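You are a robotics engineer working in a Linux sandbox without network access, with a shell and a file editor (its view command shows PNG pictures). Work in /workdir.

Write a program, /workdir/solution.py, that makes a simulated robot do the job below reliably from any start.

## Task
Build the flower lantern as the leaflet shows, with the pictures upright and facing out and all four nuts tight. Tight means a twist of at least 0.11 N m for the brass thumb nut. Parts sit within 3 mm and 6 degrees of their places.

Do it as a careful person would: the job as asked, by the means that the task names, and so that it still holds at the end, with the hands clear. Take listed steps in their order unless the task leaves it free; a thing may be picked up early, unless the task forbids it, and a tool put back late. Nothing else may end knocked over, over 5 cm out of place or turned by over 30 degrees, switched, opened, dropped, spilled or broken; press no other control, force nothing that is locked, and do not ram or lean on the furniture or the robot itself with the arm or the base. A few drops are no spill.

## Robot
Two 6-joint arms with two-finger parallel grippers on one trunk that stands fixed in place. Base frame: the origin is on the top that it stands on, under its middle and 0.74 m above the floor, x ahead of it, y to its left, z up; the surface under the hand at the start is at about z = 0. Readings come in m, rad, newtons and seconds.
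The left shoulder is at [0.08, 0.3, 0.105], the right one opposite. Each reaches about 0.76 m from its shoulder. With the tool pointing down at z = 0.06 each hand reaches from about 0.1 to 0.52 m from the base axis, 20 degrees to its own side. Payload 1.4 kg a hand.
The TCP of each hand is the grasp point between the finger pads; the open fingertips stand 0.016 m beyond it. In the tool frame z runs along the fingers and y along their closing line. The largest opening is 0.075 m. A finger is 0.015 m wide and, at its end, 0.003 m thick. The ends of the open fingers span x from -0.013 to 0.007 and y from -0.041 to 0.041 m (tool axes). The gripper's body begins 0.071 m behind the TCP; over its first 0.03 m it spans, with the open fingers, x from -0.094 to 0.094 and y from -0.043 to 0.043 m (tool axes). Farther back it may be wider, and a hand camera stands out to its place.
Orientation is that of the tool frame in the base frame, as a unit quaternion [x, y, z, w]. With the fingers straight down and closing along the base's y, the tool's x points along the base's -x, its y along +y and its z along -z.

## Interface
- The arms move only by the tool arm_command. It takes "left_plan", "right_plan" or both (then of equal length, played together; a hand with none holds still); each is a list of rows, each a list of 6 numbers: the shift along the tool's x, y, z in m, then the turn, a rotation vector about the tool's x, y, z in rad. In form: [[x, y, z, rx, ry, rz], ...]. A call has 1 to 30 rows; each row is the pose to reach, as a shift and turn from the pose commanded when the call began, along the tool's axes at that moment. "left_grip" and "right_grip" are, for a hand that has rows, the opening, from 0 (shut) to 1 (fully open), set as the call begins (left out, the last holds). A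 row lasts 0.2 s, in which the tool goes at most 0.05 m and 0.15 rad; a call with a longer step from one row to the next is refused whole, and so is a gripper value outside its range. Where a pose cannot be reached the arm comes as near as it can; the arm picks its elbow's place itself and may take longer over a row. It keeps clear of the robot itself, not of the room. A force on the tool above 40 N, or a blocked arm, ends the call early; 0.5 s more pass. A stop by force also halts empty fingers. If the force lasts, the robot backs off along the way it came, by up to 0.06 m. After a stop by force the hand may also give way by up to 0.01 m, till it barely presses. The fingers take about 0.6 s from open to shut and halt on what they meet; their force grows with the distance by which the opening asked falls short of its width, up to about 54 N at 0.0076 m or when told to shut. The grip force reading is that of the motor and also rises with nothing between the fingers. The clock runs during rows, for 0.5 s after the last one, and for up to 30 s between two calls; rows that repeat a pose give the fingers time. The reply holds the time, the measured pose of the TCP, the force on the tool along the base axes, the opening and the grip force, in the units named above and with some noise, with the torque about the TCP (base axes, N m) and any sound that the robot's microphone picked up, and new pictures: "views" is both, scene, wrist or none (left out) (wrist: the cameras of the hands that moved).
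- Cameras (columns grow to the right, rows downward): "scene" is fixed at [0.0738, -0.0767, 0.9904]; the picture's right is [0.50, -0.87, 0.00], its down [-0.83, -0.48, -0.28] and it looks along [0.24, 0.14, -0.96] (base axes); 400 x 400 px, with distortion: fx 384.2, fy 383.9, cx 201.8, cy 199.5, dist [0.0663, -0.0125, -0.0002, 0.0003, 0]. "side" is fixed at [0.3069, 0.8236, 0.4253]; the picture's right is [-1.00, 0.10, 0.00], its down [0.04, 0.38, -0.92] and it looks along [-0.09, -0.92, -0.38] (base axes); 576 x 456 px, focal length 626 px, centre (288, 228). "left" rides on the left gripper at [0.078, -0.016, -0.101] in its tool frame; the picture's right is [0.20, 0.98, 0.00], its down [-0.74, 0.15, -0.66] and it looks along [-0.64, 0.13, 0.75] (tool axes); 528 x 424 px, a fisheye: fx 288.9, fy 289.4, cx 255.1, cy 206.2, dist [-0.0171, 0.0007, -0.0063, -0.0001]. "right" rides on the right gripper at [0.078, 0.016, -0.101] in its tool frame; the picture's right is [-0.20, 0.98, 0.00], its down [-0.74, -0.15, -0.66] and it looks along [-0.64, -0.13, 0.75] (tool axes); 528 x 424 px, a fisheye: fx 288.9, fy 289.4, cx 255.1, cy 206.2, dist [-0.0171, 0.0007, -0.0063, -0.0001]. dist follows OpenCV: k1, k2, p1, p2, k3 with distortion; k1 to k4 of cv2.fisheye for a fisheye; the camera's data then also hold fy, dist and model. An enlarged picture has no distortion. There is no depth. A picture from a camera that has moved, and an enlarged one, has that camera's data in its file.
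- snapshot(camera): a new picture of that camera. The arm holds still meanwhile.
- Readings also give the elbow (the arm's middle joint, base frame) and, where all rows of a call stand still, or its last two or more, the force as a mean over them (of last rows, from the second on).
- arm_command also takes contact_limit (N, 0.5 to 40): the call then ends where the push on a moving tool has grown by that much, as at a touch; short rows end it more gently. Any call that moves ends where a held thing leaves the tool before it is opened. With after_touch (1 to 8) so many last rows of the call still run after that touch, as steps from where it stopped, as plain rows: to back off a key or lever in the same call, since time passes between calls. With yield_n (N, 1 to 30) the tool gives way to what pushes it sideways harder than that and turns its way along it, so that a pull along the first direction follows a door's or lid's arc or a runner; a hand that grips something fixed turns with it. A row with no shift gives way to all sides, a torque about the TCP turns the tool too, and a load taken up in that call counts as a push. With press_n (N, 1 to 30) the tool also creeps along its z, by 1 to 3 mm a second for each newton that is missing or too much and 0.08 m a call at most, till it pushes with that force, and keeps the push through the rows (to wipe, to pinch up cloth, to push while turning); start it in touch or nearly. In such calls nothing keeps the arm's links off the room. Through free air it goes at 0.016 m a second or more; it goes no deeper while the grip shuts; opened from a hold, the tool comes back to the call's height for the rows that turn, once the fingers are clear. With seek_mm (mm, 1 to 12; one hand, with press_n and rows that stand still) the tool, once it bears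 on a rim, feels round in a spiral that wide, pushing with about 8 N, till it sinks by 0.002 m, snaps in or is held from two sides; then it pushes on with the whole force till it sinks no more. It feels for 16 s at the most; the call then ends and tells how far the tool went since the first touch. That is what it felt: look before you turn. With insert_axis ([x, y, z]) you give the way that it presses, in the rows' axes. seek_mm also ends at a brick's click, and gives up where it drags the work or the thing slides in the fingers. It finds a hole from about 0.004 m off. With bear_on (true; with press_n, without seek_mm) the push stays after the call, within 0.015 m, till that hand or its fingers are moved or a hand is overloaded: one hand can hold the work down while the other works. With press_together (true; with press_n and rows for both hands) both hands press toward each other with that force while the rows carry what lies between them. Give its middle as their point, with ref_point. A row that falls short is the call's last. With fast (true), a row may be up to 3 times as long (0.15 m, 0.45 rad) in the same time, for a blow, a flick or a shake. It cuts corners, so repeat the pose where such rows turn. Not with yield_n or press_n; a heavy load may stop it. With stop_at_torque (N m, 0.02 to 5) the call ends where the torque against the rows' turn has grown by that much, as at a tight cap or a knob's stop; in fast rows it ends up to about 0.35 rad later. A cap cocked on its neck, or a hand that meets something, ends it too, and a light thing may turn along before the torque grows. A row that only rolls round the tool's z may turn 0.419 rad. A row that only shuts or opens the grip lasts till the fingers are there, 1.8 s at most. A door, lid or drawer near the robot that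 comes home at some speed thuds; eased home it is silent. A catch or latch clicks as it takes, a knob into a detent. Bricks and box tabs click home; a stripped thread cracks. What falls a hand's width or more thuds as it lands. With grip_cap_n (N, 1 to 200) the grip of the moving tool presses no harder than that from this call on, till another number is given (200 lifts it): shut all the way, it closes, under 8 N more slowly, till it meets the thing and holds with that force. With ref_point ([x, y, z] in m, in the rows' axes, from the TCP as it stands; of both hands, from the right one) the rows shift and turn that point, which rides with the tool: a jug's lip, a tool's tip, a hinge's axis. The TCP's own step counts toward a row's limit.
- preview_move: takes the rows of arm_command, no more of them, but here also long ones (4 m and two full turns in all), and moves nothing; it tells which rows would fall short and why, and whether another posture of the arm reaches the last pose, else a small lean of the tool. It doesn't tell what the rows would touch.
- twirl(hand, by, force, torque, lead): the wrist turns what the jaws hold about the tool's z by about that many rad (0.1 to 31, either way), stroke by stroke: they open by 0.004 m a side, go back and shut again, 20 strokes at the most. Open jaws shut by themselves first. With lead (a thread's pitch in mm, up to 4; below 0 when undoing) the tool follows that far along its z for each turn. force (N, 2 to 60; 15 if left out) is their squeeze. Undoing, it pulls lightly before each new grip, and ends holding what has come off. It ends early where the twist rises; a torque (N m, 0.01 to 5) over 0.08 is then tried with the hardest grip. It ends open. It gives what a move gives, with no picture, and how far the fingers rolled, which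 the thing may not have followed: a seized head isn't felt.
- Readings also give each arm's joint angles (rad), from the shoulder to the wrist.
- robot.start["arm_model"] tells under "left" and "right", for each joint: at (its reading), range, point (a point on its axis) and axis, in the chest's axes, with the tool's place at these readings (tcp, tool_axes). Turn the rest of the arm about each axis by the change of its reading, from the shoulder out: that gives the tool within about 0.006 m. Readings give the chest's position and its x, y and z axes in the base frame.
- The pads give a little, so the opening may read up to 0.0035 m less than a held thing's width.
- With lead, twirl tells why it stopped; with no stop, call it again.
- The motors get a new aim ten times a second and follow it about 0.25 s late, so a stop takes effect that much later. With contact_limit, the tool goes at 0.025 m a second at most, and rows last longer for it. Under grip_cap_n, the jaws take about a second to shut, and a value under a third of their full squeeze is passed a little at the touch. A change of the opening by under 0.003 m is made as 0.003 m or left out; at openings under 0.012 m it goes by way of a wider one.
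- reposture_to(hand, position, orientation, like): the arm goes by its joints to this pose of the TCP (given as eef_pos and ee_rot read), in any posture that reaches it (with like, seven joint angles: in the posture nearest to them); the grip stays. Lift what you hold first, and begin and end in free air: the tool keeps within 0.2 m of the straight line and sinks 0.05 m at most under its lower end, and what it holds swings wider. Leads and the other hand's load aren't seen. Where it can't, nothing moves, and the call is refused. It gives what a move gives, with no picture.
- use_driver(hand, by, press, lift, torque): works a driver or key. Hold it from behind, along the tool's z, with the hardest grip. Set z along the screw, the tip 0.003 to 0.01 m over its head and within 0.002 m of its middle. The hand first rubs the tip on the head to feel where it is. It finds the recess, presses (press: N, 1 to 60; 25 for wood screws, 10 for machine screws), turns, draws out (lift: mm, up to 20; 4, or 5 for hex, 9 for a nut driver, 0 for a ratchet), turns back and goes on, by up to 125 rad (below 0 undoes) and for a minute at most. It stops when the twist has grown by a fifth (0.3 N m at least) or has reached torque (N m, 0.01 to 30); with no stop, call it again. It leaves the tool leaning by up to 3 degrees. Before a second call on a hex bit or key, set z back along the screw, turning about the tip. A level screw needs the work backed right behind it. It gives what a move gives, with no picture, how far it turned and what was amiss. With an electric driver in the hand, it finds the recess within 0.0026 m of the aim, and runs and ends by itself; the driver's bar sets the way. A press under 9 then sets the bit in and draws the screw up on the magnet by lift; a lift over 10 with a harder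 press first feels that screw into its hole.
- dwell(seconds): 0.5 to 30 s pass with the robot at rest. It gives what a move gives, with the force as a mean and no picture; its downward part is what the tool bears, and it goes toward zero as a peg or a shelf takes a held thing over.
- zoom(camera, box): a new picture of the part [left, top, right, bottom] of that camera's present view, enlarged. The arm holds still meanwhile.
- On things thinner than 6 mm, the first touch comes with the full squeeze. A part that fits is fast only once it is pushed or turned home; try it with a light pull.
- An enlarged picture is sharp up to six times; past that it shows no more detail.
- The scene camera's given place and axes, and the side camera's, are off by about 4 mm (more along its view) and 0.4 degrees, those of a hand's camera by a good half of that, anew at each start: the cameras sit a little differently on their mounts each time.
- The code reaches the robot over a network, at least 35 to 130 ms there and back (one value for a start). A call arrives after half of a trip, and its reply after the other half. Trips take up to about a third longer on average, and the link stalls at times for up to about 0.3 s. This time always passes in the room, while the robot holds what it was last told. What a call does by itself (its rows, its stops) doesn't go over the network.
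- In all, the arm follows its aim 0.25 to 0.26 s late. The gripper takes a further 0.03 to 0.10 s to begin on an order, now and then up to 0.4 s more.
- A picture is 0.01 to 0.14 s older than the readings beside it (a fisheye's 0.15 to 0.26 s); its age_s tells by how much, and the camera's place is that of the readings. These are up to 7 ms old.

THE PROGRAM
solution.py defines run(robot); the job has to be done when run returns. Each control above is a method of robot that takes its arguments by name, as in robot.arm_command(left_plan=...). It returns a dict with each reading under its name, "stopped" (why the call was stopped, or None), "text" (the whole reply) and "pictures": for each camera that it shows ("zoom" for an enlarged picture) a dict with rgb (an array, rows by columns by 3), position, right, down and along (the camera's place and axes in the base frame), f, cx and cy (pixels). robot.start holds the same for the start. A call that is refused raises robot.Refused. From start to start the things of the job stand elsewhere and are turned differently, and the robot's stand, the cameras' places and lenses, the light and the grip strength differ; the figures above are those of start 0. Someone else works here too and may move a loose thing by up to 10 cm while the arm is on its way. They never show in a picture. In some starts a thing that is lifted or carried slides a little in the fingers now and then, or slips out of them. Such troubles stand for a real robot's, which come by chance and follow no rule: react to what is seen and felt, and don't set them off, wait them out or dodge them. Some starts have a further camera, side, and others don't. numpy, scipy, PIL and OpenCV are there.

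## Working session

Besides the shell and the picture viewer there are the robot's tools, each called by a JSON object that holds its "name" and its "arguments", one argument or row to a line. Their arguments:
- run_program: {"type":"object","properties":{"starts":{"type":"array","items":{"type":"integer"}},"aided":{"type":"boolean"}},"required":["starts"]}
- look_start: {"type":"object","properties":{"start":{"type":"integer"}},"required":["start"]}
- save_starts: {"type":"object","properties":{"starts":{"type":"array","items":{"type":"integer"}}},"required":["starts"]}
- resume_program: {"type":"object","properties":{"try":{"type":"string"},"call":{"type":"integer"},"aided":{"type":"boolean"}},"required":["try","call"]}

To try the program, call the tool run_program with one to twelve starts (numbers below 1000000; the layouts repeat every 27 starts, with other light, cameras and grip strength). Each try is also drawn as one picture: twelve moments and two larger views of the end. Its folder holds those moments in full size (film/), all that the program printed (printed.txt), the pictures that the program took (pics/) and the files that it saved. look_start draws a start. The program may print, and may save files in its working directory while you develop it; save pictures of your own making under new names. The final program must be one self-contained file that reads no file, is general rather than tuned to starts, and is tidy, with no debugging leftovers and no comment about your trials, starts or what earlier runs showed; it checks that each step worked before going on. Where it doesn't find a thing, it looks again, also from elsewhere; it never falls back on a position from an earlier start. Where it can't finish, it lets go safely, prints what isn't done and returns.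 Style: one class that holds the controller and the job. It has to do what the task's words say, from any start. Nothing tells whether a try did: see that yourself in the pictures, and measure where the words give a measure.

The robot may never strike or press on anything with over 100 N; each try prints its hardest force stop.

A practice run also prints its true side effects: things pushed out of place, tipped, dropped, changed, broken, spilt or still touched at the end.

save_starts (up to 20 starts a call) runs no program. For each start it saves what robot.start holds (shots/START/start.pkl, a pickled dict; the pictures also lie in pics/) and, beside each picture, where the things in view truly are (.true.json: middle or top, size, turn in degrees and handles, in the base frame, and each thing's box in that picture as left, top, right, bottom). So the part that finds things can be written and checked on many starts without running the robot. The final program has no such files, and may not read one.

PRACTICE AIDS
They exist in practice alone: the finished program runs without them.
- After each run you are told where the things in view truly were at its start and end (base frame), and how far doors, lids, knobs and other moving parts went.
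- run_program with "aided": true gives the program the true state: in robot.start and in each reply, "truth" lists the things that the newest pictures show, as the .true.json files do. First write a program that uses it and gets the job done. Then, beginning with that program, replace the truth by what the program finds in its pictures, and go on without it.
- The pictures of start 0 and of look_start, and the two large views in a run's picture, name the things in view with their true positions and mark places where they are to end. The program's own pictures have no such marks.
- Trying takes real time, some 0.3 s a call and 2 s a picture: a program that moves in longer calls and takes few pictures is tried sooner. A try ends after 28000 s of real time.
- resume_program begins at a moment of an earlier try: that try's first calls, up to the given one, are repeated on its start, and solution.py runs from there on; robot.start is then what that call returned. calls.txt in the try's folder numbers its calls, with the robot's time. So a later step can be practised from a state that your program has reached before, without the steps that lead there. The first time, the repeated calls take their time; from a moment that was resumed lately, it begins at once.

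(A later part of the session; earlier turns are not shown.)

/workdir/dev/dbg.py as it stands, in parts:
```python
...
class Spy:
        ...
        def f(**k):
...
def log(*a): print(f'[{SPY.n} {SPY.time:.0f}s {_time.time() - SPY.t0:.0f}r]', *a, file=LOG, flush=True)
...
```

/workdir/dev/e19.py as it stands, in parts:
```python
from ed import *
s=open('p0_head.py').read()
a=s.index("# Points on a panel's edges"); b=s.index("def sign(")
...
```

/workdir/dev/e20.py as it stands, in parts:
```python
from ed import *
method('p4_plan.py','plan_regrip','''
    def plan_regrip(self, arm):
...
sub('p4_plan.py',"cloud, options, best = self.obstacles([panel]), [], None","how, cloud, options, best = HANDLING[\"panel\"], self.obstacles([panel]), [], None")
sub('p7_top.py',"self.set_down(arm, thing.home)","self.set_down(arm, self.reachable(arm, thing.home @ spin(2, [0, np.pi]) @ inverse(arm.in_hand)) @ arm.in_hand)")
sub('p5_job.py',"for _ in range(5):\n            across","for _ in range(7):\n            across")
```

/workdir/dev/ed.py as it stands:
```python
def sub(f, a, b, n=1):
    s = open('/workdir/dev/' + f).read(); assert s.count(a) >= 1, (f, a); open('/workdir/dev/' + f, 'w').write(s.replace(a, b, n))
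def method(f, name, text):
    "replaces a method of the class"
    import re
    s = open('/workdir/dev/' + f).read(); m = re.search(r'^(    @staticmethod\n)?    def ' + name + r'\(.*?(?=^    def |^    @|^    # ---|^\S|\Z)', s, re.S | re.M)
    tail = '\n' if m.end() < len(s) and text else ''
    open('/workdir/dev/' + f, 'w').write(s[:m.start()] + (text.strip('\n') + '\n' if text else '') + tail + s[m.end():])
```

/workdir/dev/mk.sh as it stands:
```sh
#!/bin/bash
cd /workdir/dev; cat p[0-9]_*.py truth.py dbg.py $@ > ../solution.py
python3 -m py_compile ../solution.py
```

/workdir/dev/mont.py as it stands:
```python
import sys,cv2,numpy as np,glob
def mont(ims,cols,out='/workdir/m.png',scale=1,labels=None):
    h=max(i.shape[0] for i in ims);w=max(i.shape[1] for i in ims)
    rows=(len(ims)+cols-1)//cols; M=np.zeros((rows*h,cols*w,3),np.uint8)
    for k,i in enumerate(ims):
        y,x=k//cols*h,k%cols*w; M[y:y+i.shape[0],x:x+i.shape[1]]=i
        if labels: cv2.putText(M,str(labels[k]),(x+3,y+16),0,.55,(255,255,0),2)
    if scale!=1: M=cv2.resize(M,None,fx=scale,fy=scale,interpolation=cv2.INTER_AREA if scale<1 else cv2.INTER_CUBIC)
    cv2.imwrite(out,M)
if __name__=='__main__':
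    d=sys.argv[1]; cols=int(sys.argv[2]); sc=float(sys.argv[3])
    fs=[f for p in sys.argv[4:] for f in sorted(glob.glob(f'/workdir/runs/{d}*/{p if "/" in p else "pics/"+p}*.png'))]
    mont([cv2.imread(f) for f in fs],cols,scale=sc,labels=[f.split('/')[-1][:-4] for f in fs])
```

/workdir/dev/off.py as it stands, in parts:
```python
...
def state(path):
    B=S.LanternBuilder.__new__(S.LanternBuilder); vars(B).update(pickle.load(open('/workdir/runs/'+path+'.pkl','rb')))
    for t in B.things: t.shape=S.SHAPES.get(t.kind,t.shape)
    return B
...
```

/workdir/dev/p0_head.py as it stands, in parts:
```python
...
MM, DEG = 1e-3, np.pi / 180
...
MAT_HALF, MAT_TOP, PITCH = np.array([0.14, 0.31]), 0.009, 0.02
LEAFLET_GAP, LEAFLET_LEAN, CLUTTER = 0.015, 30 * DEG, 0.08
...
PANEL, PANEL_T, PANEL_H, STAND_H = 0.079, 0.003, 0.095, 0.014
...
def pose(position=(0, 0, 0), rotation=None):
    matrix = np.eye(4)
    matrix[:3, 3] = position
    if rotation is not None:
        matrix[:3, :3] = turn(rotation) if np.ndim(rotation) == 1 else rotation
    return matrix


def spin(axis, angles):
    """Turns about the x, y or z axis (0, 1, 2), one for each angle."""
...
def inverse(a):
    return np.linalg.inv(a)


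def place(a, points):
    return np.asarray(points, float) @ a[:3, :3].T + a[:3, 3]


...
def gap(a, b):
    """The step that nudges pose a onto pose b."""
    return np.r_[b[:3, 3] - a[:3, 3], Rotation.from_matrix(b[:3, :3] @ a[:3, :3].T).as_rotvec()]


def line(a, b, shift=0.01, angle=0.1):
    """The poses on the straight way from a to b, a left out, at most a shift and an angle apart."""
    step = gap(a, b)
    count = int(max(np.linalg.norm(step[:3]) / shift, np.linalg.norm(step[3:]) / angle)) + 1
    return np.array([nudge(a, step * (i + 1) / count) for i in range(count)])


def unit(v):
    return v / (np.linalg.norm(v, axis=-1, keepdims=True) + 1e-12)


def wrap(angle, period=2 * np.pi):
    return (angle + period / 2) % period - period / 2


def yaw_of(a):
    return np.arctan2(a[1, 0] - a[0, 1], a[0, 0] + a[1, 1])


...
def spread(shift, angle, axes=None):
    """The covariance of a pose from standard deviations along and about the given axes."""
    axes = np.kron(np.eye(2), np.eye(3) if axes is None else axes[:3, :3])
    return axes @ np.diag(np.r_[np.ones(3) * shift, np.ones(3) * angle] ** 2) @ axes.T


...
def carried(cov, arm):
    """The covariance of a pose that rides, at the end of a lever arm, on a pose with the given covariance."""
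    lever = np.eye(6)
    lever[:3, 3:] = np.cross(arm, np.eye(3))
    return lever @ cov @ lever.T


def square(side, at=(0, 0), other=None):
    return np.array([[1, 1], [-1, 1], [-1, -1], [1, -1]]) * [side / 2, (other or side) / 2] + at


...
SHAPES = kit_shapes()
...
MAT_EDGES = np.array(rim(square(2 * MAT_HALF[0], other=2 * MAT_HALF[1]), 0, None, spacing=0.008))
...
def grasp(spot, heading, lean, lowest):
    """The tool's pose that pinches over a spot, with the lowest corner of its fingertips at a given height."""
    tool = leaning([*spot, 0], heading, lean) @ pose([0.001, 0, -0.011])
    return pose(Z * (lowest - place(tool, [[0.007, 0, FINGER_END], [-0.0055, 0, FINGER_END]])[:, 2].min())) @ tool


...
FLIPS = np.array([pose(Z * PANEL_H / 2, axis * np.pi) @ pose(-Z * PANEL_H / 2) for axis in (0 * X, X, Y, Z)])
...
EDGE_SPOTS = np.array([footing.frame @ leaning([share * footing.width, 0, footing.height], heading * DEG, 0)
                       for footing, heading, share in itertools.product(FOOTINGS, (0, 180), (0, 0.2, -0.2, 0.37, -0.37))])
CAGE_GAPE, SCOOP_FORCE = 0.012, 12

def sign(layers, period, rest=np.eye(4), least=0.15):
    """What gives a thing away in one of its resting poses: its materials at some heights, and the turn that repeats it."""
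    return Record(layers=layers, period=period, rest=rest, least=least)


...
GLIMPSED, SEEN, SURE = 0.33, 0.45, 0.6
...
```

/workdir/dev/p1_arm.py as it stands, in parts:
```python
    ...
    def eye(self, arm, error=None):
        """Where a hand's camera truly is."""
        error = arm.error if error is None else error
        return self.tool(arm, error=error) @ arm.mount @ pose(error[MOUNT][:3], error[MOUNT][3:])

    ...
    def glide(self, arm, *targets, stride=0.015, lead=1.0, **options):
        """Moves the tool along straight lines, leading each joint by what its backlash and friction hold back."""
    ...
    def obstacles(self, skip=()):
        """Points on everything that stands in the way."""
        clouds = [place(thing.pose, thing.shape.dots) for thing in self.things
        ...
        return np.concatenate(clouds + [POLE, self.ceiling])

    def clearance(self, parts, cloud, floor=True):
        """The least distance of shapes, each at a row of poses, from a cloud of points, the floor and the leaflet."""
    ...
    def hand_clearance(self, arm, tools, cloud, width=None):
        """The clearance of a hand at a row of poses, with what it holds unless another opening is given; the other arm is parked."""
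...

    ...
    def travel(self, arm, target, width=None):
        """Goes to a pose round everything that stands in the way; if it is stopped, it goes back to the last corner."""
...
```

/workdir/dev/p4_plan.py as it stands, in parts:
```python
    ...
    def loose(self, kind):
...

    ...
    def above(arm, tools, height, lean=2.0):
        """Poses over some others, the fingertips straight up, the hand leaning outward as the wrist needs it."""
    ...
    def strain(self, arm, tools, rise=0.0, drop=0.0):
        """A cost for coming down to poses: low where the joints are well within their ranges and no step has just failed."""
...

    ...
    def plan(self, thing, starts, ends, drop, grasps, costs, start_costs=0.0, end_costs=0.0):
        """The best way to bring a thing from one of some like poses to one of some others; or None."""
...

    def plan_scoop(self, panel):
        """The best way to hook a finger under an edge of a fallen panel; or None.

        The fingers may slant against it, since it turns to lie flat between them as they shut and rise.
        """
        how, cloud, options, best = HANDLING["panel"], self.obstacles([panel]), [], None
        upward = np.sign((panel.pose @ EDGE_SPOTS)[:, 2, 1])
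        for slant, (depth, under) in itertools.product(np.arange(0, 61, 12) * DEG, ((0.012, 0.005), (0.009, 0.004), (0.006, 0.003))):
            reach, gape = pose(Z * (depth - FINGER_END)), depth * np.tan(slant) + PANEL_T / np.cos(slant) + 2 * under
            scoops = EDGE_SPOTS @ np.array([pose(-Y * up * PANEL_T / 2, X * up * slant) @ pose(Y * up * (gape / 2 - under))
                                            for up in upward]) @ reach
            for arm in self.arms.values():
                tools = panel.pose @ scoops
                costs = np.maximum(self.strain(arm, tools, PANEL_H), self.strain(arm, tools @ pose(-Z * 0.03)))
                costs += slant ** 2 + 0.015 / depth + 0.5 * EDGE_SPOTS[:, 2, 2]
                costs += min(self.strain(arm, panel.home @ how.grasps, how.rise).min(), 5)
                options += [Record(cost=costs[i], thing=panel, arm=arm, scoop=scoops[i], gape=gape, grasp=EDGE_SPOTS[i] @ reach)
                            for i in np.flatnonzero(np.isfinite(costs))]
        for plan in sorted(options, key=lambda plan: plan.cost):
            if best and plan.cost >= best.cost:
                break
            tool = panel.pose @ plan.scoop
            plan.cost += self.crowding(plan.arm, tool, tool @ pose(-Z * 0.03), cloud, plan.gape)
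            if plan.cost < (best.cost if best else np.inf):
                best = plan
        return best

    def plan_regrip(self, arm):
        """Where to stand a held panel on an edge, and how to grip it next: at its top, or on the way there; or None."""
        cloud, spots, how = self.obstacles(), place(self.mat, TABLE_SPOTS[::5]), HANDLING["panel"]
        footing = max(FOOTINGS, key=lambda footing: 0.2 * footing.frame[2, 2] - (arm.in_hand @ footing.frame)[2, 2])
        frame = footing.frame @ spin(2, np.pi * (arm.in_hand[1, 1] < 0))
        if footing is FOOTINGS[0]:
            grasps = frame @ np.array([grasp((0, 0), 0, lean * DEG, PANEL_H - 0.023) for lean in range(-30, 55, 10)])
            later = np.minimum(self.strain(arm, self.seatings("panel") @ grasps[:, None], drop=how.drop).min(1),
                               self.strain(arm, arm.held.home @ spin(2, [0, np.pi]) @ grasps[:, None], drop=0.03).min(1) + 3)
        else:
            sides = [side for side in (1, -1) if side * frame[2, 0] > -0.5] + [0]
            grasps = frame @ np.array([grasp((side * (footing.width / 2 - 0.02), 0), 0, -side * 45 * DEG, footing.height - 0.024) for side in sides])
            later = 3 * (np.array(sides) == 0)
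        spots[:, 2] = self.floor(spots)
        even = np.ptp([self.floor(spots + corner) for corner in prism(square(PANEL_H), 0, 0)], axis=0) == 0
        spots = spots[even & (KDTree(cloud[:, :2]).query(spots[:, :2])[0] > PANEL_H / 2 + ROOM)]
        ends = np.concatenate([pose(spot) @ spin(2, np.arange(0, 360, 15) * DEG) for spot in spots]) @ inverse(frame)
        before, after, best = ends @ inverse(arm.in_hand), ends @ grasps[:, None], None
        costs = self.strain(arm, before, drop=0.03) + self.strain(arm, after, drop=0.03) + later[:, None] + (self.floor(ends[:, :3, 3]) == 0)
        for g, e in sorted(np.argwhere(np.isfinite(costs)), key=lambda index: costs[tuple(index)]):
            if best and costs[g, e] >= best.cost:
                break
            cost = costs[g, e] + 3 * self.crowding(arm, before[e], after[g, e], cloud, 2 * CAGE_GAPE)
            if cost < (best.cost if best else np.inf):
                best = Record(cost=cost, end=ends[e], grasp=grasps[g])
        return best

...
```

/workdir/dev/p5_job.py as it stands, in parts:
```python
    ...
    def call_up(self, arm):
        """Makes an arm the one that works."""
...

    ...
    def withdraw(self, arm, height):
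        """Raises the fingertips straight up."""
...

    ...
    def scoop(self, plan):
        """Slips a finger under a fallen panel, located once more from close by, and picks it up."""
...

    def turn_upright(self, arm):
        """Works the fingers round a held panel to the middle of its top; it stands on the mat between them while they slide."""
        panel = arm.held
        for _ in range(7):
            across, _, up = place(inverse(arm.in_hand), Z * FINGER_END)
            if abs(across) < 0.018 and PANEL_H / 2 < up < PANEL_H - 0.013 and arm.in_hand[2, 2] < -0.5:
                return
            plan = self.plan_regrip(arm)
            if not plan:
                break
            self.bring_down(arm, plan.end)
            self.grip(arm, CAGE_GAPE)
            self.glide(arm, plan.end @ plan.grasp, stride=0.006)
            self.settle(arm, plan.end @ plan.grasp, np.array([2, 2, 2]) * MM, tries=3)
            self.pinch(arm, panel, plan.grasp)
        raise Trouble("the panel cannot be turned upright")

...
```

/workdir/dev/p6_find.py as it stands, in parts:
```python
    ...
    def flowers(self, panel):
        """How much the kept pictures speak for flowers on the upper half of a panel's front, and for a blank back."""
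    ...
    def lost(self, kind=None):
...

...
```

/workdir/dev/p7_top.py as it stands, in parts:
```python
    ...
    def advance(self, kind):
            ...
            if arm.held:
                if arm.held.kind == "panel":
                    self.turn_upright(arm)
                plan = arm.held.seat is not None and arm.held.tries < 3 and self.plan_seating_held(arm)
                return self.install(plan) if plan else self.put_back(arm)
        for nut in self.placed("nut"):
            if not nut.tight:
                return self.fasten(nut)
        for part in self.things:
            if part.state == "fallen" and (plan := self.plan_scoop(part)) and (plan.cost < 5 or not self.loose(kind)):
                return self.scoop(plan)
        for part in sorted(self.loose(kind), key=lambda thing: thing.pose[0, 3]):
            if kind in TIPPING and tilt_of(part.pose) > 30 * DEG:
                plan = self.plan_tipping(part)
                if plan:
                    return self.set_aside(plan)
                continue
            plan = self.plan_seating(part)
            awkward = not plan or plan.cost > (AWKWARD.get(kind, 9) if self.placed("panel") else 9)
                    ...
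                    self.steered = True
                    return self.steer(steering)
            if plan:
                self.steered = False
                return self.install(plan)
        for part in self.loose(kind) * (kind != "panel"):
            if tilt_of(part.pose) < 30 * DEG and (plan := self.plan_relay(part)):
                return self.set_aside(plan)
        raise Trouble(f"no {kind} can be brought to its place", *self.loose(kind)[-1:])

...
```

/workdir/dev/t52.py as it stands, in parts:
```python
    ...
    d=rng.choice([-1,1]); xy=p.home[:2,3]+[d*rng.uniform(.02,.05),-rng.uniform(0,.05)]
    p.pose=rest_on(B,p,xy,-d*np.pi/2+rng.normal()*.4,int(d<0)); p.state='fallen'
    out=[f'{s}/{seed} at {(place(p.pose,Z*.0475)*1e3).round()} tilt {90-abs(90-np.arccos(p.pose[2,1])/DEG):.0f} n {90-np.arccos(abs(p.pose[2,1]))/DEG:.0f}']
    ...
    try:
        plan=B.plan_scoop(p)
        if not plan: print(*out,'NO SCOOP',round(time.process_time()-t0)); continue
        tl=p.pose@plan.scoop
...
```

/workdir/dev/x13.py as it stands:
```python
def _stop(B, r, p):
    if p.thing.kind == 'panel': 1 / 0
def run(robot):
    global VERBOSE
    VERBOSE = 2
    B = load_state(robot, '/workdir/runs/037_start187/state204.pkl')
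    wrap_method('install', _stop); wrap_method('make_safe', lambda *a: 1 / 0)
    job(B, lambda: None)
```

View /workdir/m.png

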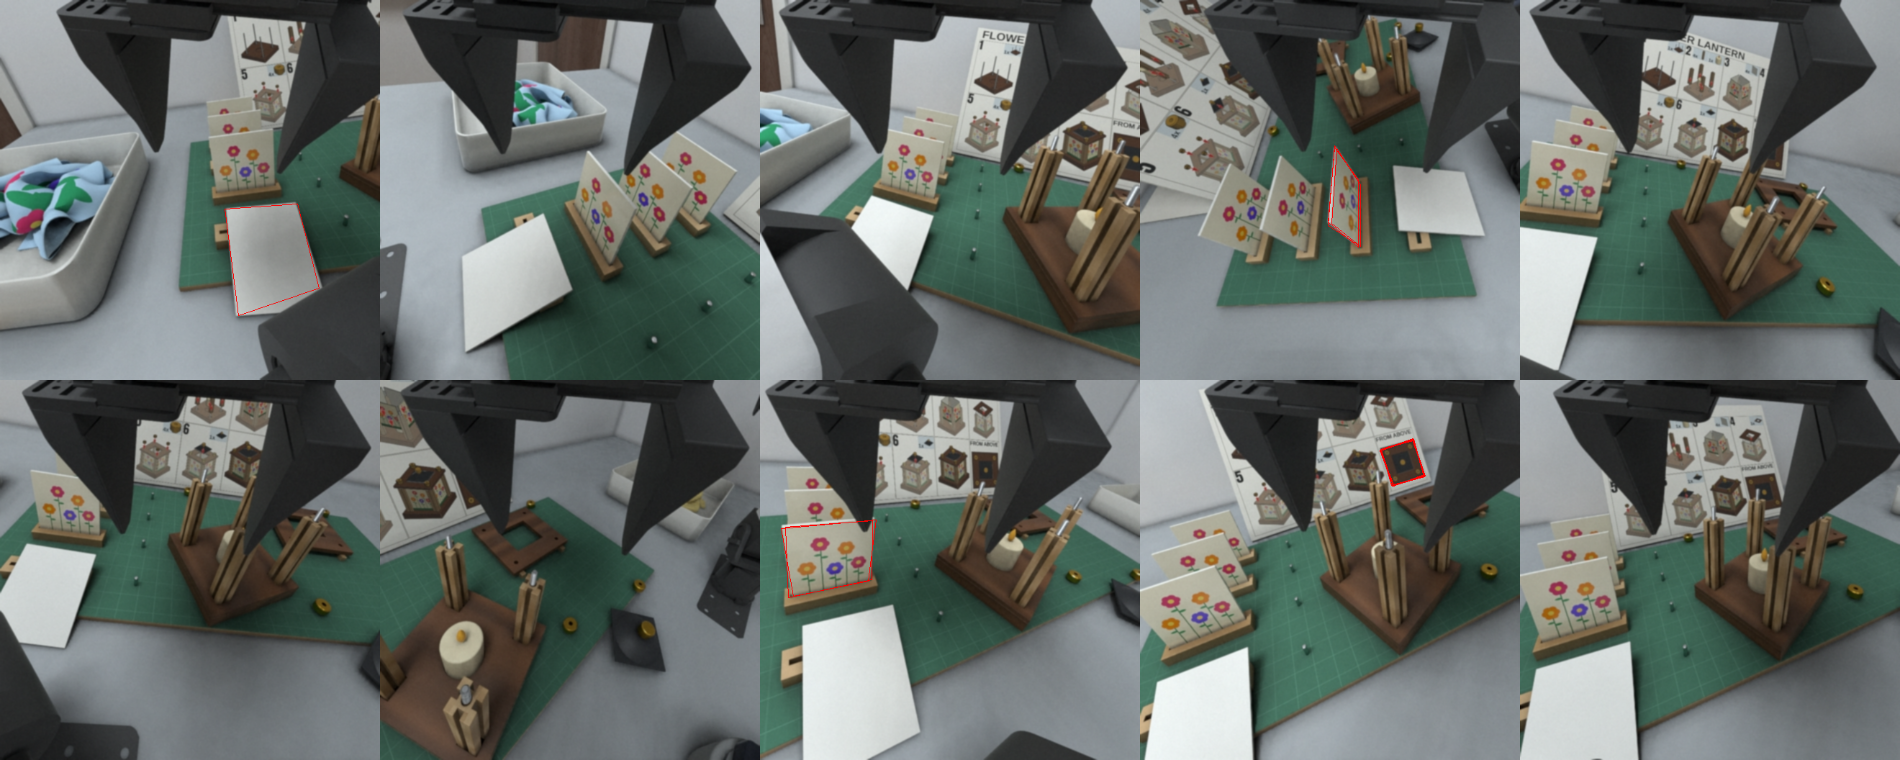

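```bash
cd /workdir/dev; cat > t54.py <<'E'
from off import *
B=state('042_start187/views235')
for i in (1,3,5):
  view=B.views[i]; view.rgb=view.rgb.astype(np.float32)
  model=np.c_[square(PANEL,other=PANEL_H),np.zeros(4)]
  for level in range(60,250,15):
    mask=cv2.morphologyEx((view.rgb.min(-1)>level).astype(np.uint8), cv2.MORPH_OPEN, np.ones((3, 3), np.uint8))
    for hull in map(cv2.convexHull, cv2.findContours(mask, cv2.RETR_LIST, cv2.CHAIN_APPROX_SIMPLE)[0]):
        size = cv2.arcLength(hull, True); corners = cv2.approxPolyDP(hull, 0.03 * size, True)[:, 0]
        if len(corners)==4 and cv2.contourArea(hull)>3000:
          for first in range(2):
            rays = (np.roll(corners, first, axis=0) - view.c) / view.f
            _, turns, shifts, misses = cv2.solvePnPGeneric(model, rays, np.eye(3), None, flags=cv2.SOLVEPNP_IPPE)
            for t,s,m in zip(turns,shifts,np.ravel(misses)):
                at=view.pose@pose(s[:,0],t[:,0])
                if np.linalg.norm(at[:3,3]-[.19,.313,.02])<.06: print(i,level,first,round(m*view.f[0]/size,4),(at[:3,3]*1e3).round(),at[:3,2],corners.ravel())
E
python3 t54.py | head -60
```

```text
3 150 0 0.0066 [193. 320.  40.] [ 0.14  0.41 -0.9 ] [ 48 200 167 208 173 291  78 288]
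3 150 0 0.0196 [195. 331.  45.] [-0.27 -0.92 -0.29] [ 48 200 167 208 173 291  78 288]
3 150 1 0.0028 [188. 309.   7.] [ 0.28 -0.   -0.96] [ 48 200 167 208 173 291  78 288]
3 150 1 0.0118 [193. 313.   9.] [-0.45 -0.67 -0.6 ] [ 48 200 167 208 173 291  78 288]
3 165 0 0.0126 [193. 323.  34.] [ 0.01  0.52 -0.85] [ 49 200 166 208 171 271  78 287]
3 165 0 0.0248 [194. 334.  41.] [-0.1  -0.97 -0.23] [ 49 200 166 208 171 271  78 287]
3 165 1 0.0101 [188. 305. -14.] [ 0.01  0.16 -0.99] [ 49 200 166 208 171 271  78 287]
3 165 1 0.0163 [189. 311. -11.] [-0.13 -0.8  -0.58] [ 49 200 166 208 171 271  78 287]
3 180 0 0.0255 [194. 329.  38.] [-0.09  0.64 -0.76] [ 50 201 166 209 169 250  78 285]
3 180 0 0.0364 [195. 340.  47.] [ 0.05 -0.99 -0.14] [ 50 201 166 209 169 250  78 285]
3 180 1 0.022 [190. 312. -10.] [-0.13  0.42 -0.9 ] [ 50 201 166 209 169 250  78 285]
3 180 1 0.0298 [190. 320.  -2.] [ 0.07 -0.92 -0.4 ] [ 50 201 166 209 169 250  78 285]
```

```bash
cd /workdir/dev; python3 - <<'E'
from ed import *
method('p6_find.py','pale_plates','''
    def plates(self, view):
        """The poses at which a panel would look like a smooth four-cornered patch of a kept picture, each with its misfit."""
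        model, plates = np.c_[square(PANEL, other=PANEL_H), np.zeros(4)], []
        slope = np.hypot(*[ndimage.gaussian_filter(np.log(view.rgb.sum(-1) + 30), 0.7, order) for order in ((0, 1), (1, 0))])
        for limit in (0.006, 0.009, 0.013, 0.02, 0.03):
            smooth = cv2.morphologyEx((slope < limit).astype(np.uint8), cv2.MORPH_OPEN, np.ones((3, 3), np.uint8))
            for hull in map(cv2.convexHull, cv2.findContours(smooth, cv2.RETR_LIST, cv2.CHAIN_APPROX_SIMPLE)[0]):
                size = cv2.arcLength(hull, True)
                corners = cv2.approxPolyDP(hull, 0.03 * size, True)[:, 0]
                for first in range(2 * (len(corners) == 4 and cv2.contourArea(hull) > 1000)):
                    rays = (np.roll(corners + 4 * unit(corners - corners.mean(0)), first, axis=0) - view.c) / view.f
                    _, turns, shifts, misses = cv2.solvePnPGeneric(model, rays, np.eye(3), None, flags=cv2.SOLVEPNP_IPPE)
                    for turned, shift, miss in zip(turns, shifts, np.ravel(misses) * view.f[0] / size):
                        at = view.pose @ pose(shift[:, 0], turned[:, 0])
                        if miss < 0.008 and -0.025 < place(at, model)[:, 2].min() < 0.04:
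                            plates.append(Record(miss=miss, view=view, pose=at @ spin(0, -np.pi / 2) @ pose(-Z * PANEL_H / 2)))
        return plates
''')
method('p6_find.py','detect_fallen','''
    def detect_fallen(self, panel):
        """Looks for a panel that has left its stand in the kept pictures; unless they show its top, it has turned the least way."""
        last, panel.shape, middle = panel.pose, SHAPES["panel"], Z * PANEL_H / 2
        tried = [place(other.pose, middle) for other in self.things if other.kind == "panel" and other.state != "lost"]
        for plate in sorted((plate for view in self.views[-2:] for plate in self.plates(view)), key=lambda plate: plate.miss):
            at = place(plate.pose, middle)
            if np.linalg.norm(at - last[:3, 3]) > 0.35 or any(np.linalg.norm(at - other) < 0.02 for other in tried):
                continue
            sight = np.r_[0.03 * (at - plate.view.pose[:3, 3]), 0, 0, 0]
            doubt = carried(spread(0.002, 4 * DEG), plate.pose[:3, 3] - at) + np.outer(sight, sight)
            fit = self.fit(panel, [plate.view], plate.pose, doubt)
            if fit.share > SURE:
                tried.append(at)
                fit = self.fit(panel, self.views, fit.pose, doubt / 9)
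            if fit.share > SURE and fit.count > 130:
                scores = [self.flowers(panel) - 6 * np.linalg.norm(gap(last, panel.pose)[3:]) for panel.pose in fit.pose @ FLIPS]
                panel.pose, panel.state = fit.pose @ FLIPS[np.argmax(scores)], "fallen"
                return
''')
E
cat > t53.py <<'E'
from off import *
for f in sys.argv[1:]:
    B=state(f); B.robot=None
    for v in B.views: v.rgb=v.rgb.astype(np.float32)
    p=B.lost('panel')[0]; old=B.fit; views=B.views; last=p.pose
    def fit(t,views,at,prior):
        r=old(t,views,at,prior); print('   ',len(views),(place(at,Z*.0475)*1e3).round(),at[:3,1],'->',(place(r.pose,Z*.0475)*1e3).round(),r.pose[:3,1],round(r.share,2),r.count); return r
    B.fit=fit
    for n in range(2,len(views)+1,2):
        t0=time.process_time(); B.views=views[:n]; p.state='lost'; p.pose=last; B.detect_fallen(p); print(f,n,p.state,p.pose[:3,2],round(time.process_time()-t0,1))
E
python3 t53.py 042_start187/views235 039_start187/views211 039_start187/views227
```

```text
    1 [189. 315.  17.] [-0.3  -0.    0.95] -> [189. 313.  20.] [-0.37  0.02  0.93] 0.76 189
    2 [189. 313.  20.] [-0.37  0.02  0.93] -> [190. 313.  20.] [-0.36  0.02  0.93] 0.7 259
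042_start187/views235 2 fallen [-0.93  0.04 -0.36] 0.8
    1 [189. 311.  15.] [-0.33  0.03  0.95] -> [189. 312.  15.] [-0.33  0.02  0.94] 0.79 180
    4 [189. 312.  15.] [-0.33  0.02  0.94] -> [190. 313.  19.] [-0.35 -0.    0.94] 0.61 597
042_start187/views235 4 fallen [-0.93  0.04 -0.35] 1.1
    1 [335. 333.  35.] [-0.98 -0.15 -0.11] -> [332. 329.  40.] [-0.99 -0.12 -0.08] 0.56 106
    1 [342. 353.  38.] [ 0.04 -0.32  0.95] -> [342. 353.  40.] [ 0.03 -0.34  0.94] 0.92 50
    6 [342. 353.  40.] [ 0.03 -0.34  0.94] -> [346. 355.  37.] [ 0.03 -0.34  0.94] 0.17 306
042_start187/views235 6 lost [-0.06 -0.    1.  ] 0.8
    1 [316. 318.  31.] [-0.97  0.06  0.21] -> [314. 319.  35.] [-0.97  0.07  0.22] 0.25 9
    1 [316. 318.  32.] [-0.98  0.05  0.2 ] -> [314. 319.  36.] [-0.97  0.05  0.23] 0.65 26
    8 [314. 319.  36.] [-0.97  0.05  0.23] -> [313. 319.  37.] [-0.97  0.06  0.25] 0.17 553
042_start187/views235 8 lost [-0.06 -0.    1.  ] 0.7
    1 [334. 336.  34.] [-1.   -0.07 -0.  ] -> [316. 327.  49.] [-1.   -0.03 -0.06] 0.85 87
    10 [316. 327.  49.] [-1.   -0.03 -0.06] -> [317. 327.  49.] [-0.99 -0.04 -0.1 ] 0.3 923
    1 [315. 332.  41.] [-0.95  0.12  0.27] -> [323. 332.  38.] [-0.91  0.27  0.32] 0.82 85
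    10 [323. 332.  38.] [-0.91  0.27  0.32] -> [320. 331.  40.] [-0.9   0.27  0.33] 0.35 831
    1 [347. 360.  25.] [-0.15 -0.36  0.92] -> [345. 358.  28.] [-0.19 -0.36  0.91] 0.43 14
042_start187/views235 10 lost [-0.06 -0.    1.  ] 1.5
    1 [189. 313.  19.] [-0.37 -0.07  0.92] -> [189. 313.  19.] [-0.36  0.    0.93] 1.0 134
    2 [189. 313.  19.] [-0.36  0.    0.93] -> [189. 313.  19.] [-0.36  0.    0.93] 0.93 226
039_start187/views211 2 fallen [-0.93  0.04 -0.36] 0.7
    1 [177. 309.  16.] [-0.27  0.03  0.96] -> [177. 309.  16.] [-0.29  0.01  0.96] 0.72 151
    2 [177. 309.  16.] [-0.29  0.01  0.96] -> [177. 309.  16.] [-0.3   0.    0.95] 0.76 236
039_start187/views227 2 fallen [-0.95  0.11 -0.3 ] 0.8
```

```bash
cd /workdir/dev; python3 - <<'E'
from ed import *
sub('p6_find.py','''            if np.linalg.norm(at - last[:3, 3]) > 0.35 or any(np.linalg.norm(at - other) < 0.02 for other in tried):
''','''            if place(inverse(self.mat), at)[0] > MAT_HALF[0] + LEAFLET_GAP or any(np.linalg.norm(at - other) < 0.02 for other in tried):
''')
sub('p6_find.py','if fit.share > SURE and fit.count > 130:','if fit.share > SEEN and fit.share * fit.count > 110:')
sub('p6_find.py','''            if fit.share > SURE:
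                tried.append(at)
                fit = self.fit(panel, self.views, fit.pose, doubt / 9)
''','''            if fit.share < SURE:
                continue
            fit = self.fit(panel, self.views, fit.pose, doubt / 9)
''')
sub('p6_find.py','tried = [place(other','others = [place(other')
sub('p6_find.py','for other in tried):\n                continue\n            sight','for other in others):\n                continue\n            sight')
sub('p7_top.py','''        for part in self.things:
            if part.state == "fallen" and (plan := self.plan_scoop(part)) and (plan.cost < 5 or not self.loose(kind)):
''','''        fallen = [thing for thing in self.things if thing.state == "fallen"]
        for part in fallen:
            if (plan := self.plan_scoop(part)) and (plan.cost < 5 or not self.loose(kind)):
''')
sub('p7_top.py','*self.loose(kind)[-1:])','*(fallen + self.loose(kind))[-1:])')
E
python3 t53.py 042_start187/views235 | grep -v '^ '; ./mk.sh xh.py x13.py
```

```text
042_start187/views235 2 fallen [-0.93  0.04 -0.36] 0.7
042_start187/views235 4 fallen [-0.93  0.04 -0.35] 0.9
042_start187/views235 6 lost [-0.06 -0.    1.  ] 1.0
042_start187/views235 8 lost [-0.06 -0.    1.  ] 0.6
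042_start187/views235 10 lost [-0.06 -0.    1.  ] 1.8
```

{"name": "resume_program", "arguments": {
  "try": "037_start187",
  "call": 204,
  "aided": true
}}

```text
start 187: the program ran to its end; ended at 407 s after 81 calls; force stops 0; side effects: none; picture: runs/043_start187/film.png
truly, at the start (base frame, m): lantern base middle [0.261, 0.105, 0.077], turned 24.0 degrees; battery candle middle [0.431, 0.046, 0.04], turned -110.0 degrees; grooved corner post middle [0.219, 0.225, 0.06], turned -90.0 degrees; grooved corner post middle [0.283, 0.225, 0.06], turned -90.0 degrees; grooved corner post middle [0.347, 0.225, 0.06], turned -90.0 degrees; grooved corner post middle [0.411, 0.225, 0.06], turned -90.0 degrees; flower panel middle [0.222, 0.325, 0.056], turned -90.0 degrees; flower panel middle [0.286, 0.325, 0.056], turned -90.0 degrees; flower panel middle [0.35, 0.325, 0.056], turned -90.0 degrees; flower panel middle [0.414, 0.325, 0.056], turned -90.0 degrees; lantern top frame middle [0.375, -0.06, 0.022], turned -90.0 degrees; lantern roof middle [0.141, -0.068, 0.025], turned 40.0 degrees; brass thumb nut middle [0.445, -0.144, 0.016], turned -14.0 degrees; brass thumb nut middle [0.447, 0.155, 0.016], turned -16.0 degrees; brass thumb nut middle [0.211, -0.01, 0.016], turned 90.0 degrees; brass thumb nut middle [0.178, -0.144, 0.016], turned -110.0 degrees
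truly, at the end (base frame, m): lantern base middle [0.261, 0.105, 0.077], turned 23.0 degrees; battery candle middle [0.261, 0.105, 0.056], turned -87.0 degrees; grooved corner post middle [0.237, 0.046, 0.076], turned -156.0 degrees; grooved corner post middle [0.321, 0.082, 0.076], turned -156.0 degrees; grooved corner post middle [0.202, 0.129, 0.076], turned -157.0 degrees; grooved corner post middle [0.285, 0.164, 0.076], turned -157.0 degrees; flower panel middle [0.302, 0.123, 0.079], turned 113.0 degrees; flower panel middle [0.287, 0.325, 0.056], turned -90.0 degrees; flower panel middle [0.351, 0.325, 0.056], turned -90.0 degrees; flower panel middle [0.415, 0.325, 0.056], turned -90.0 degrees; lantern top frame middle [0.375, -0.06, 0.022], turned -90.0 degrees; lantern roof middle [0.14, -0.068, 0.025], turned 39.0 degrees; brass thumb nut middle [0.445, -0.144, 0.016], turned -14.0 degrees; brass thumb nut middle [0.447, 0.155, 0.016], turned -16.0 degrees; brass thumb nut middle [0.211, -0.01, 0.016], turned 90.0 degrees; brass thumb nut middle [0.178, -0.144, 0.016], turned -110.0 degrees
CRASH ZeroDivisionError('division by zero') 406.8
```

```bash
cd /workdir/runs/043_start187; grep -E "==|PINCH|CRASH|TROUBLE|HELD|settled|STOP|TEXT|SEATED" log.txt | cut -c1-240; ls dbg | tr '\n' ' '
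```

```text
[211 276s 13r] == SCOOP left cost 4.7 gape 37 slant 60 [ 29.23   0.    12.  ] fallen [ 189.  313.   19.] up [-0.93  0.04 -0.35] n [-0.35 -0.    0.93] T[-2.5 -3.9 -0.2] tilt 110.8/111
[223 304s 54r] PINCHED 0.0022 [29.85 -0.33 10.87] [ 0.72 -0.36  1.4 ]mm [ 0.11 -0.53 -0.08]deg held [ 209.  312.   83.] up [-0.01 -0.01 -1.  ] n [-1.    0.04  0.01] T[-2.3 -3.9  3.4] tilt 179.1/178
[223 304s 54r] == REGRIP (np.float64(2.0), array([ 122. ,   46. ,   47.5]), array([-16.67,  -0.  ,  19.05]))
[226 312s 65r]    HELD [-0.11 -0.03  0.07]mm [-0.   -0.13 -0.02]deg T[-3.1 -4.1  3. ] tilt 179.5/179
[230 317s 70r]    not settled
[236 325s 79r] PINCHED 0.0022 [-15.3    0.19  18.15] [ 1.58  0.19  0.01]mm [ 0.12  0.84  0.02]deg held [ 120.   45.   71.] up [-0.   -0.05 -1.  ] n [-0.71 -0.7   0.04] T[-2.7 -4.8 -0.7] tilt 177.3/177
[236 325s 79r] == REGRIP (np.float64(5.4), array([-38. , 126. ,  39.5]), array([-15.5,  -0. ,  48.5]))
[238 335s 93r]    HELD [ 0.2  -0.1   0.15]mm [ 0.03  0.01 -0.04]deg T[-2.3 -3.8 -0.2] tilt 90.3/91
[244 344s 103r] PINCHED 0.0022 [-15.57   0.01  48.86] [-0.29  0.14  0.28]mm [-0.11  0.25 -0.12]deg held [-38. 128.  64.] up [ 0.87 -0.5   0.  ] n [ 0.5   0.87 -0.05] T[-3.2 -3.4 -0.5] tilt 89.9/90
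[244 344s 103r] == REGRIP (np.float64(1.9), array([ 122. ,   46. ,   39.5]), array([-20.45,  -0.  ,  72.17]))
[247 353s 116r]    HELD [ 0.09  0.06 -0.13]mm [ 0.01 -0.15 -0.  ]deg T[-2.7 -3.9  0.3] tilt 90.3/90
[254 363s 128r] PINCHED 0.0022 [-20.91   0.08  71.8 ] [ 0.77  0.07  0.16]mm [-0.    0.16  0.01]deg held [ 121.   45.   64.] up [-0.71  0.71 -0.04] n [-0.71 -0.71  0.03] T[-3.6 -4.6 -0.3] tilt 92.3/92
[254 363s 128r] == REGRIP (np.float64(4.2), array([  62. ,  126. ,   47.5]), array([-0.77,  0.  , 74.39]))
[257 371s 139r]    HELD [ 0.25 -0.07  0.59]mm [ 0.02 -0.02 -0.03]deg T[-2.8 -4.1 -0.7] tilt 0.7/1
[263 380s 150r] PINCHED 0.0022 [-1.12  0.27 74.75] [ 0.73  0.22  0.1 ]mm [-0.08  0.23 -0.32]deg held [  63.  127.   72.] up [ 0.    0.04  1.  ] n [ 0.25  0.97 -0.04] T[-3.1 -3.8 -0.8] tilt 2.5/3
[263 380s 150r] == INSTALL panel left held cost 0.6
[266 386s 159r]    HELD [-0.02  0.01  0.06]mm [-0.01 -0.09  0.  ]deg T[-3.2 -4.5 -0.7] tilt 0.1/0
[269 390s 164r]    HELD [ 0.07 -0.02  0.03]mm [ 0.   -0.06 -0.  ]deg T[-3.  -4.3 -0.2] tilt 0.2/0
[281 403s 191r]    HELD [ 0.01 -0.05  0.01]mm [ 0.   -0.01  0.  ]deg T[-2.8 -4.2 -1. ] tilt 0.2/0
[285 407s 199r]    SEATED panel [ 0.04 -0.    0.22]mm [ 0.05 -0.03 -0.42]deg
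[285 407s 199r] CRASH ZeroDivisionError('division by zero') run:2167 build:2148 advance:2081 _stop:2361
0213.jpg 0214.jpg 0222.jpg 0223.jpg 0225.jpg 0226.jpg 0235.jpg 0236.jpg 0238.jpg 0244.jpg 0246.jpg 0247.jpg 0253.jpg 0254.jpg 0256.jpg 0257.jpg 0263.jpg 0265.jpg 0266.jpg 0268.jpg 0269.jpg 0280.jpg 0281.jpg 0284.jpg 0285.jpg 
```

```bash
cd /workdir/dev; mkdir -p bak6; cp p[0-9]_*.py bak6/; python3 - <<'E'
from ed import *
sub('p4_plan.py','''    def plan_scoop(self, panel):
        """The best way to hook a finger under an edge of a fallen panel; or None.''','''    def plan_scoop(self, panel, at):
        """The best way to hook a finger under an edge of a fallen panel at some pose; or None.''')
sub('p4_plan.py','np.sign((panel.pose @ EDGE_SPOTS)','np.sign((at @ EDGE_SPOTS)')
sub('p4_plan.py','tools = panel.pose @ scoops','tools = at @ scoops')
sub('p4_plan.py','tool = panel.pose @ plan.scoop','tool = at @ plan.scoop')
sub('p4_plan.py','''    def plan_regrip(self, arm):''','''    def plan_slide(self, panel):
        """The shortest way to draw a panel that lies flat to where it juts over the mat's edge and can be scooped up; or None."""
        start, cloud = pose(place(panel.pose, Z * PANEL_H / 2)), self.obstacles([panel])
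        side = max(panel.pose[:3, 0], panel.pose[:3, 2], key=lambda axis: abs(axis[0]))
        squared = wrap(yaw_of(self.mat) - np.arctan2(side[1], side[0]), np.pi / 2)
        spots = place(self.mat, MAT_EDGES[::3, :3] - 0.022 * MAT_EDGES[::3, 6:9])
        grasps = np.array([grasp((0, 0), heading * DEG, lean * DEG, -0.005) for heading in range(0, 360, 30) for lean in (5, 20)])
        room = min(self.clearance([(panel.shape, panel.pose[None])], cloud, floor=False), 0.006) - 0.002
        for spot, yaw in itertools.product(sorted(spots, key=lambda spot: np.linalg.norm(spot - start[:3, 3])), (squared, 0)):
            way = line(start, pose([*spot[:2], start[2, 3]], Z * yaw))
            poses = way @ inverse(start) @ panel.pose
            if self.clearance([(panel.shape, poses)], cloud, floor=False) > room and self.plan_scoop(panel, poses[-1]):
                options = [(self.strain(arm, np.r_[[start], way][:, None] @ grasps, 0.03).max(0), arm) for arm in self.arms.values()]
                for cost, g, arm in sorted(((costs[g], g, arm) for costs, arm in options for g in range(len(grasps))), key=lambda option: option[0]):
                    tools = np.array([start, way[-1]]) @ grasps[g]
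                    if np.isfinite(cost) and self.hand_clearance(arm, pose(Z * 0.012) @ line(*tools), cloud, SLIDE_GAPE) > 0.008:
                        return Record(thing=panel, arm=arm, tools=tools, end=poses[-1])
        return None

    def plan_regrip(self, arm):''')
sub('p4_plan.py','spots = spots[even & (KD','spots = spots[even & (spots[:, 0] > 0) & (KD')
sub('p0_head.py','CAGE_GAPE, SCOOP_FORCE = 0.012, 12','CAGE_GAPE, SLIDE_GAPE, SCOOP_FORCE = 0.012, 0.03, 12')
sub('p5_job.py','''    def turn_upright(self, arm):''','''    def slide(self, plan):
        """Presses both fingertips on a panel that lies flat and draws it along; it is then looked for anew."""
        arm, panel = plan.arm, plan.thing
        self.call_up(arm)
        self.travel(arm, self.above(arm, plan.tools[0], 0.03), SLIDE_GAPE)
        self.glide(arm, *plan.tools, stride=0.008)
        panel.pose, panel.state = plan.end, "lost"
        self.withdraw(arm, 0.03)

    def turn_upright(self, arm):''')
sub('p7_top.py','''            if (plan := self.plan_scoop(part)) and (plan.cost < 5 or not self.loose(kind)):
                return self.scoop(plan)
''','''            plan = self.plan_scoop(part, part.pose)
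            if plan and (plan.cost < 5 or not self.loose(kind)):
                return self.scoop(plan)
            if not self.loose(kind) and (plan := self.plan_slide(part)):
                return self.slide(plan)
''')
s=open('t52.py').read()
s=s.replace("    p.pose=rest_on","    if os.environ.get('FLAT'): xy=place(B.mat,[rng.uniform(-.09,.09),rng.uniform(-.25,.25),0])[:2]\n    p.pose=rest_on")
s=s.replace("plan=B.plan_scoop(p)\n","""plan=B.plan_scoop(p,p.pose)
        if not plan and (sl:=B.plan_slide(p)):
            out.append(f'SLIDE {sl.arm.name[0]} {((sl.tools[1]-sl.tools[0])[:2,3]*1e3).round()} {time.process_time()-t0:.0f}s'); B.slide(sl); p.state='fallen'; plan=B.plan_scoop(p,p.pose)
""")
open('t52.py','w').write(s)
E
export FLAT=1; (python3 t52.py 6 25 8 > a.txt 2>&1 &  python3 t52.py 6 2 1 > b.txt 2>&1; wait); cat a.txt b.txt | cut -c1-260
```

```text
25/0 at [361. 190.  17.] tilt 9 n 81 l c3.4 room 4.4 slant 24 g [-30.  12.] 0s R3.0[ 65. 130.] R0.7[ 245. -110.] seat 0.5 placed 6s
25/1 at [391. -83.  27.] tilt 0 n 90 l c6.4 room 2.2 slant 60 g [-34.  66.] 0s R1.9[125.  50.] R5.3[ 245. -110.] no seat lost 2s
25/2 at [239. -85.  14.] tilt 4 n 86 SLIDE l [-42. -79.] 5s l c4.5 room 3.1 slant 60 g [-27.  12.] 5s R2.7[ 65. 130.] R0.7[ 245. -110.] seat 0.4 placed 8s
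25/3 at [253. 307.  24.] tilt 0 n 90 SLIDE l [12. 81.] 4s l c4.2 room 4.4 slant 60 g [30. 12.] 4s R2.2[125.  50.] R3.5[ 65. 130.] seat 0.4 placed 7s
25/4 at [265. 174.  37.] tilt 24 n 66 r c3.3 room 5.5 slant 12 g [34. 12.] 0s R0.9[ 245. -110.] R- FAIL Trouble('the panel cannot be turned upright')turn_upright:1676 1s
25/5 at [355. -11.  27.] tilt 0 n 90 r c2.9 room 4.9 slant 48 g [27. 28.] 0s R1.0[ 245. -110.] R- FAIL Trouble('the panel cannot be turned upright')turn_upright:1676 1s
8/0 at [ 403. -460.   25.] tilt 18 n 72 r c2.0 room 10.4 slant 36 g [-29.  83.] 0s R1.7[158. -33.] seat 0.2 placed 1s
8/1 at [355. -26.  24.] tilt 0 n 90 l c2.8 room 3.8 slant 36 g [29. 86.] 0s R4.9[139.  27.] no seat lost 1s
8/2 at [299. -88.  23.] tilt 2 n 88 r c3.9 room 4.3 slant 36 g [29.  9.] 0s R1.6[139.  27.] R5.1[139.  27.] R1.5[139.  27.] R5.7[119. -13.] no seat lost 2s
8/3 at [ 401. -162.   33.] tilt 14 n 76 r c3.7 room 6.2 slant 60 g [ 0. 12.] 0s R1.6[139.  27.] R5.1[  90. -552.] R1.5[139.  27.] R6.1[  90. -552.] no seat lost 4s
8/4 at [ 296. -268.   34.] tilt 22 n 68 r c3.1 room 7.1 slant 36 g [30. 12.] 0s R2.1[ 151. -533.] R1.5[160.  67.] seat 0.2 placed 1s
8/5 at [ 343. -371.   18.] tilt 8 n 82 r c6.2 room 2.2 slant 60 g [34. 28.] 0s R1.8[139.  27.] R5.7[119. -13.] no seat lost 2s
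2/0 at [307.  87.  38.] tilt 25 n 65 r c3.8 room 6.8 slant 60 g [29.  9.] 0s R1.5[135.  20.] R5.0[175.   0.] R1.4[155.  60.] R- FAIL Trouble('the panel cannot be turned upright')turn_upright:1676 1s
2/1 at [382. 142.  33.] tilt 16 n 74 l c3.4 room 5.6 slant 60 g [-27.  28.] 0s R2.1[175. 100.] R4.9[ 155. -140.] no seat lost 2s
2/2 at [399. -50.  34.] tilt 10 n 80 r c1.7 room 7.7 slant 24 g [-29.  83.] 0s R4.9[115. -20.] no seat lost 1s
2/3 at [317. -41.  27.] tilt 6 n 84 l c2.7 room 6.9 slant 36 g [-27.  48.] 0s R1.5[155. -40.] R2.9[135. 120.] seat 0.3 placed 2s
2/4 at [ 315. -195.   20.] tilt 12 n 78 r c3.7 room 4.2 slant 60 g [27. 12.] 0s R2.1[175.   0.] R- FAIL Trouble('the panel cannot be turned upright')turn_upright:1676 1s
2/5 at [309.   9.  32.] tilt 26 n 64 r c3.2 room 8.6 slant 48 g [-16.  12.] 0s R1.8[175.   0.] R5.1[135.  20.] R1.6[155.  60.] R- FAIL Trouble('the panel cannot be turned upright')turn_upright:1676 2s
1/0 at [283. -13.  24.] tilt 0 n 90 l c4.0 room 5.1 slant 36 g [-29.   9.] 0s R1.7[155. -40.] R5.1[155. -40.] R1.7[135. -80.] R- FAIL Trouble('the panel cannot be turned upright')turn_upright:1676 1s
1/1 at [ 381. -353.   30.] tilt 4 n 86 r c3.2 room 7.0 slant 36 g [16. 12.] 0s R0.9[ 275. -500.] R4.1[ 295. -460.] R0.7[ 275. -500.] R4.8[ 275. -500.] no seat lost 2s
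1/2 at [ 329. -158.   18.] tilt 10 n 80 l c2.8 room 5.7 slant 24 g [-30.  66.] 0s R1.8[135. -80.] R6.0[115. -20.] no seat lost 1s
1/3 at [430. -71.  24.] tilt 13 n 77 r c2.7 room 4.3 slant 36 g [29. 86.] 0s R3.9[ 275. -500.] no seat lost 2s
1/4 at [ 298. -312.   24.] tilt 0 n 90 l c3.1 room 5.3 slant 24 g [-30.  12.] 0s R2.0[ 95. -60.] R5.8[115. -20.] no seat lost 2s
1/5 at [ 366. -302.   34.] tilt 22 n 68 l c2.6 room 10.0 slant 36 g [-27.  48.] 0s R1.7[135. -80.] R5.8[155. -40.] no seat lost 1s
```

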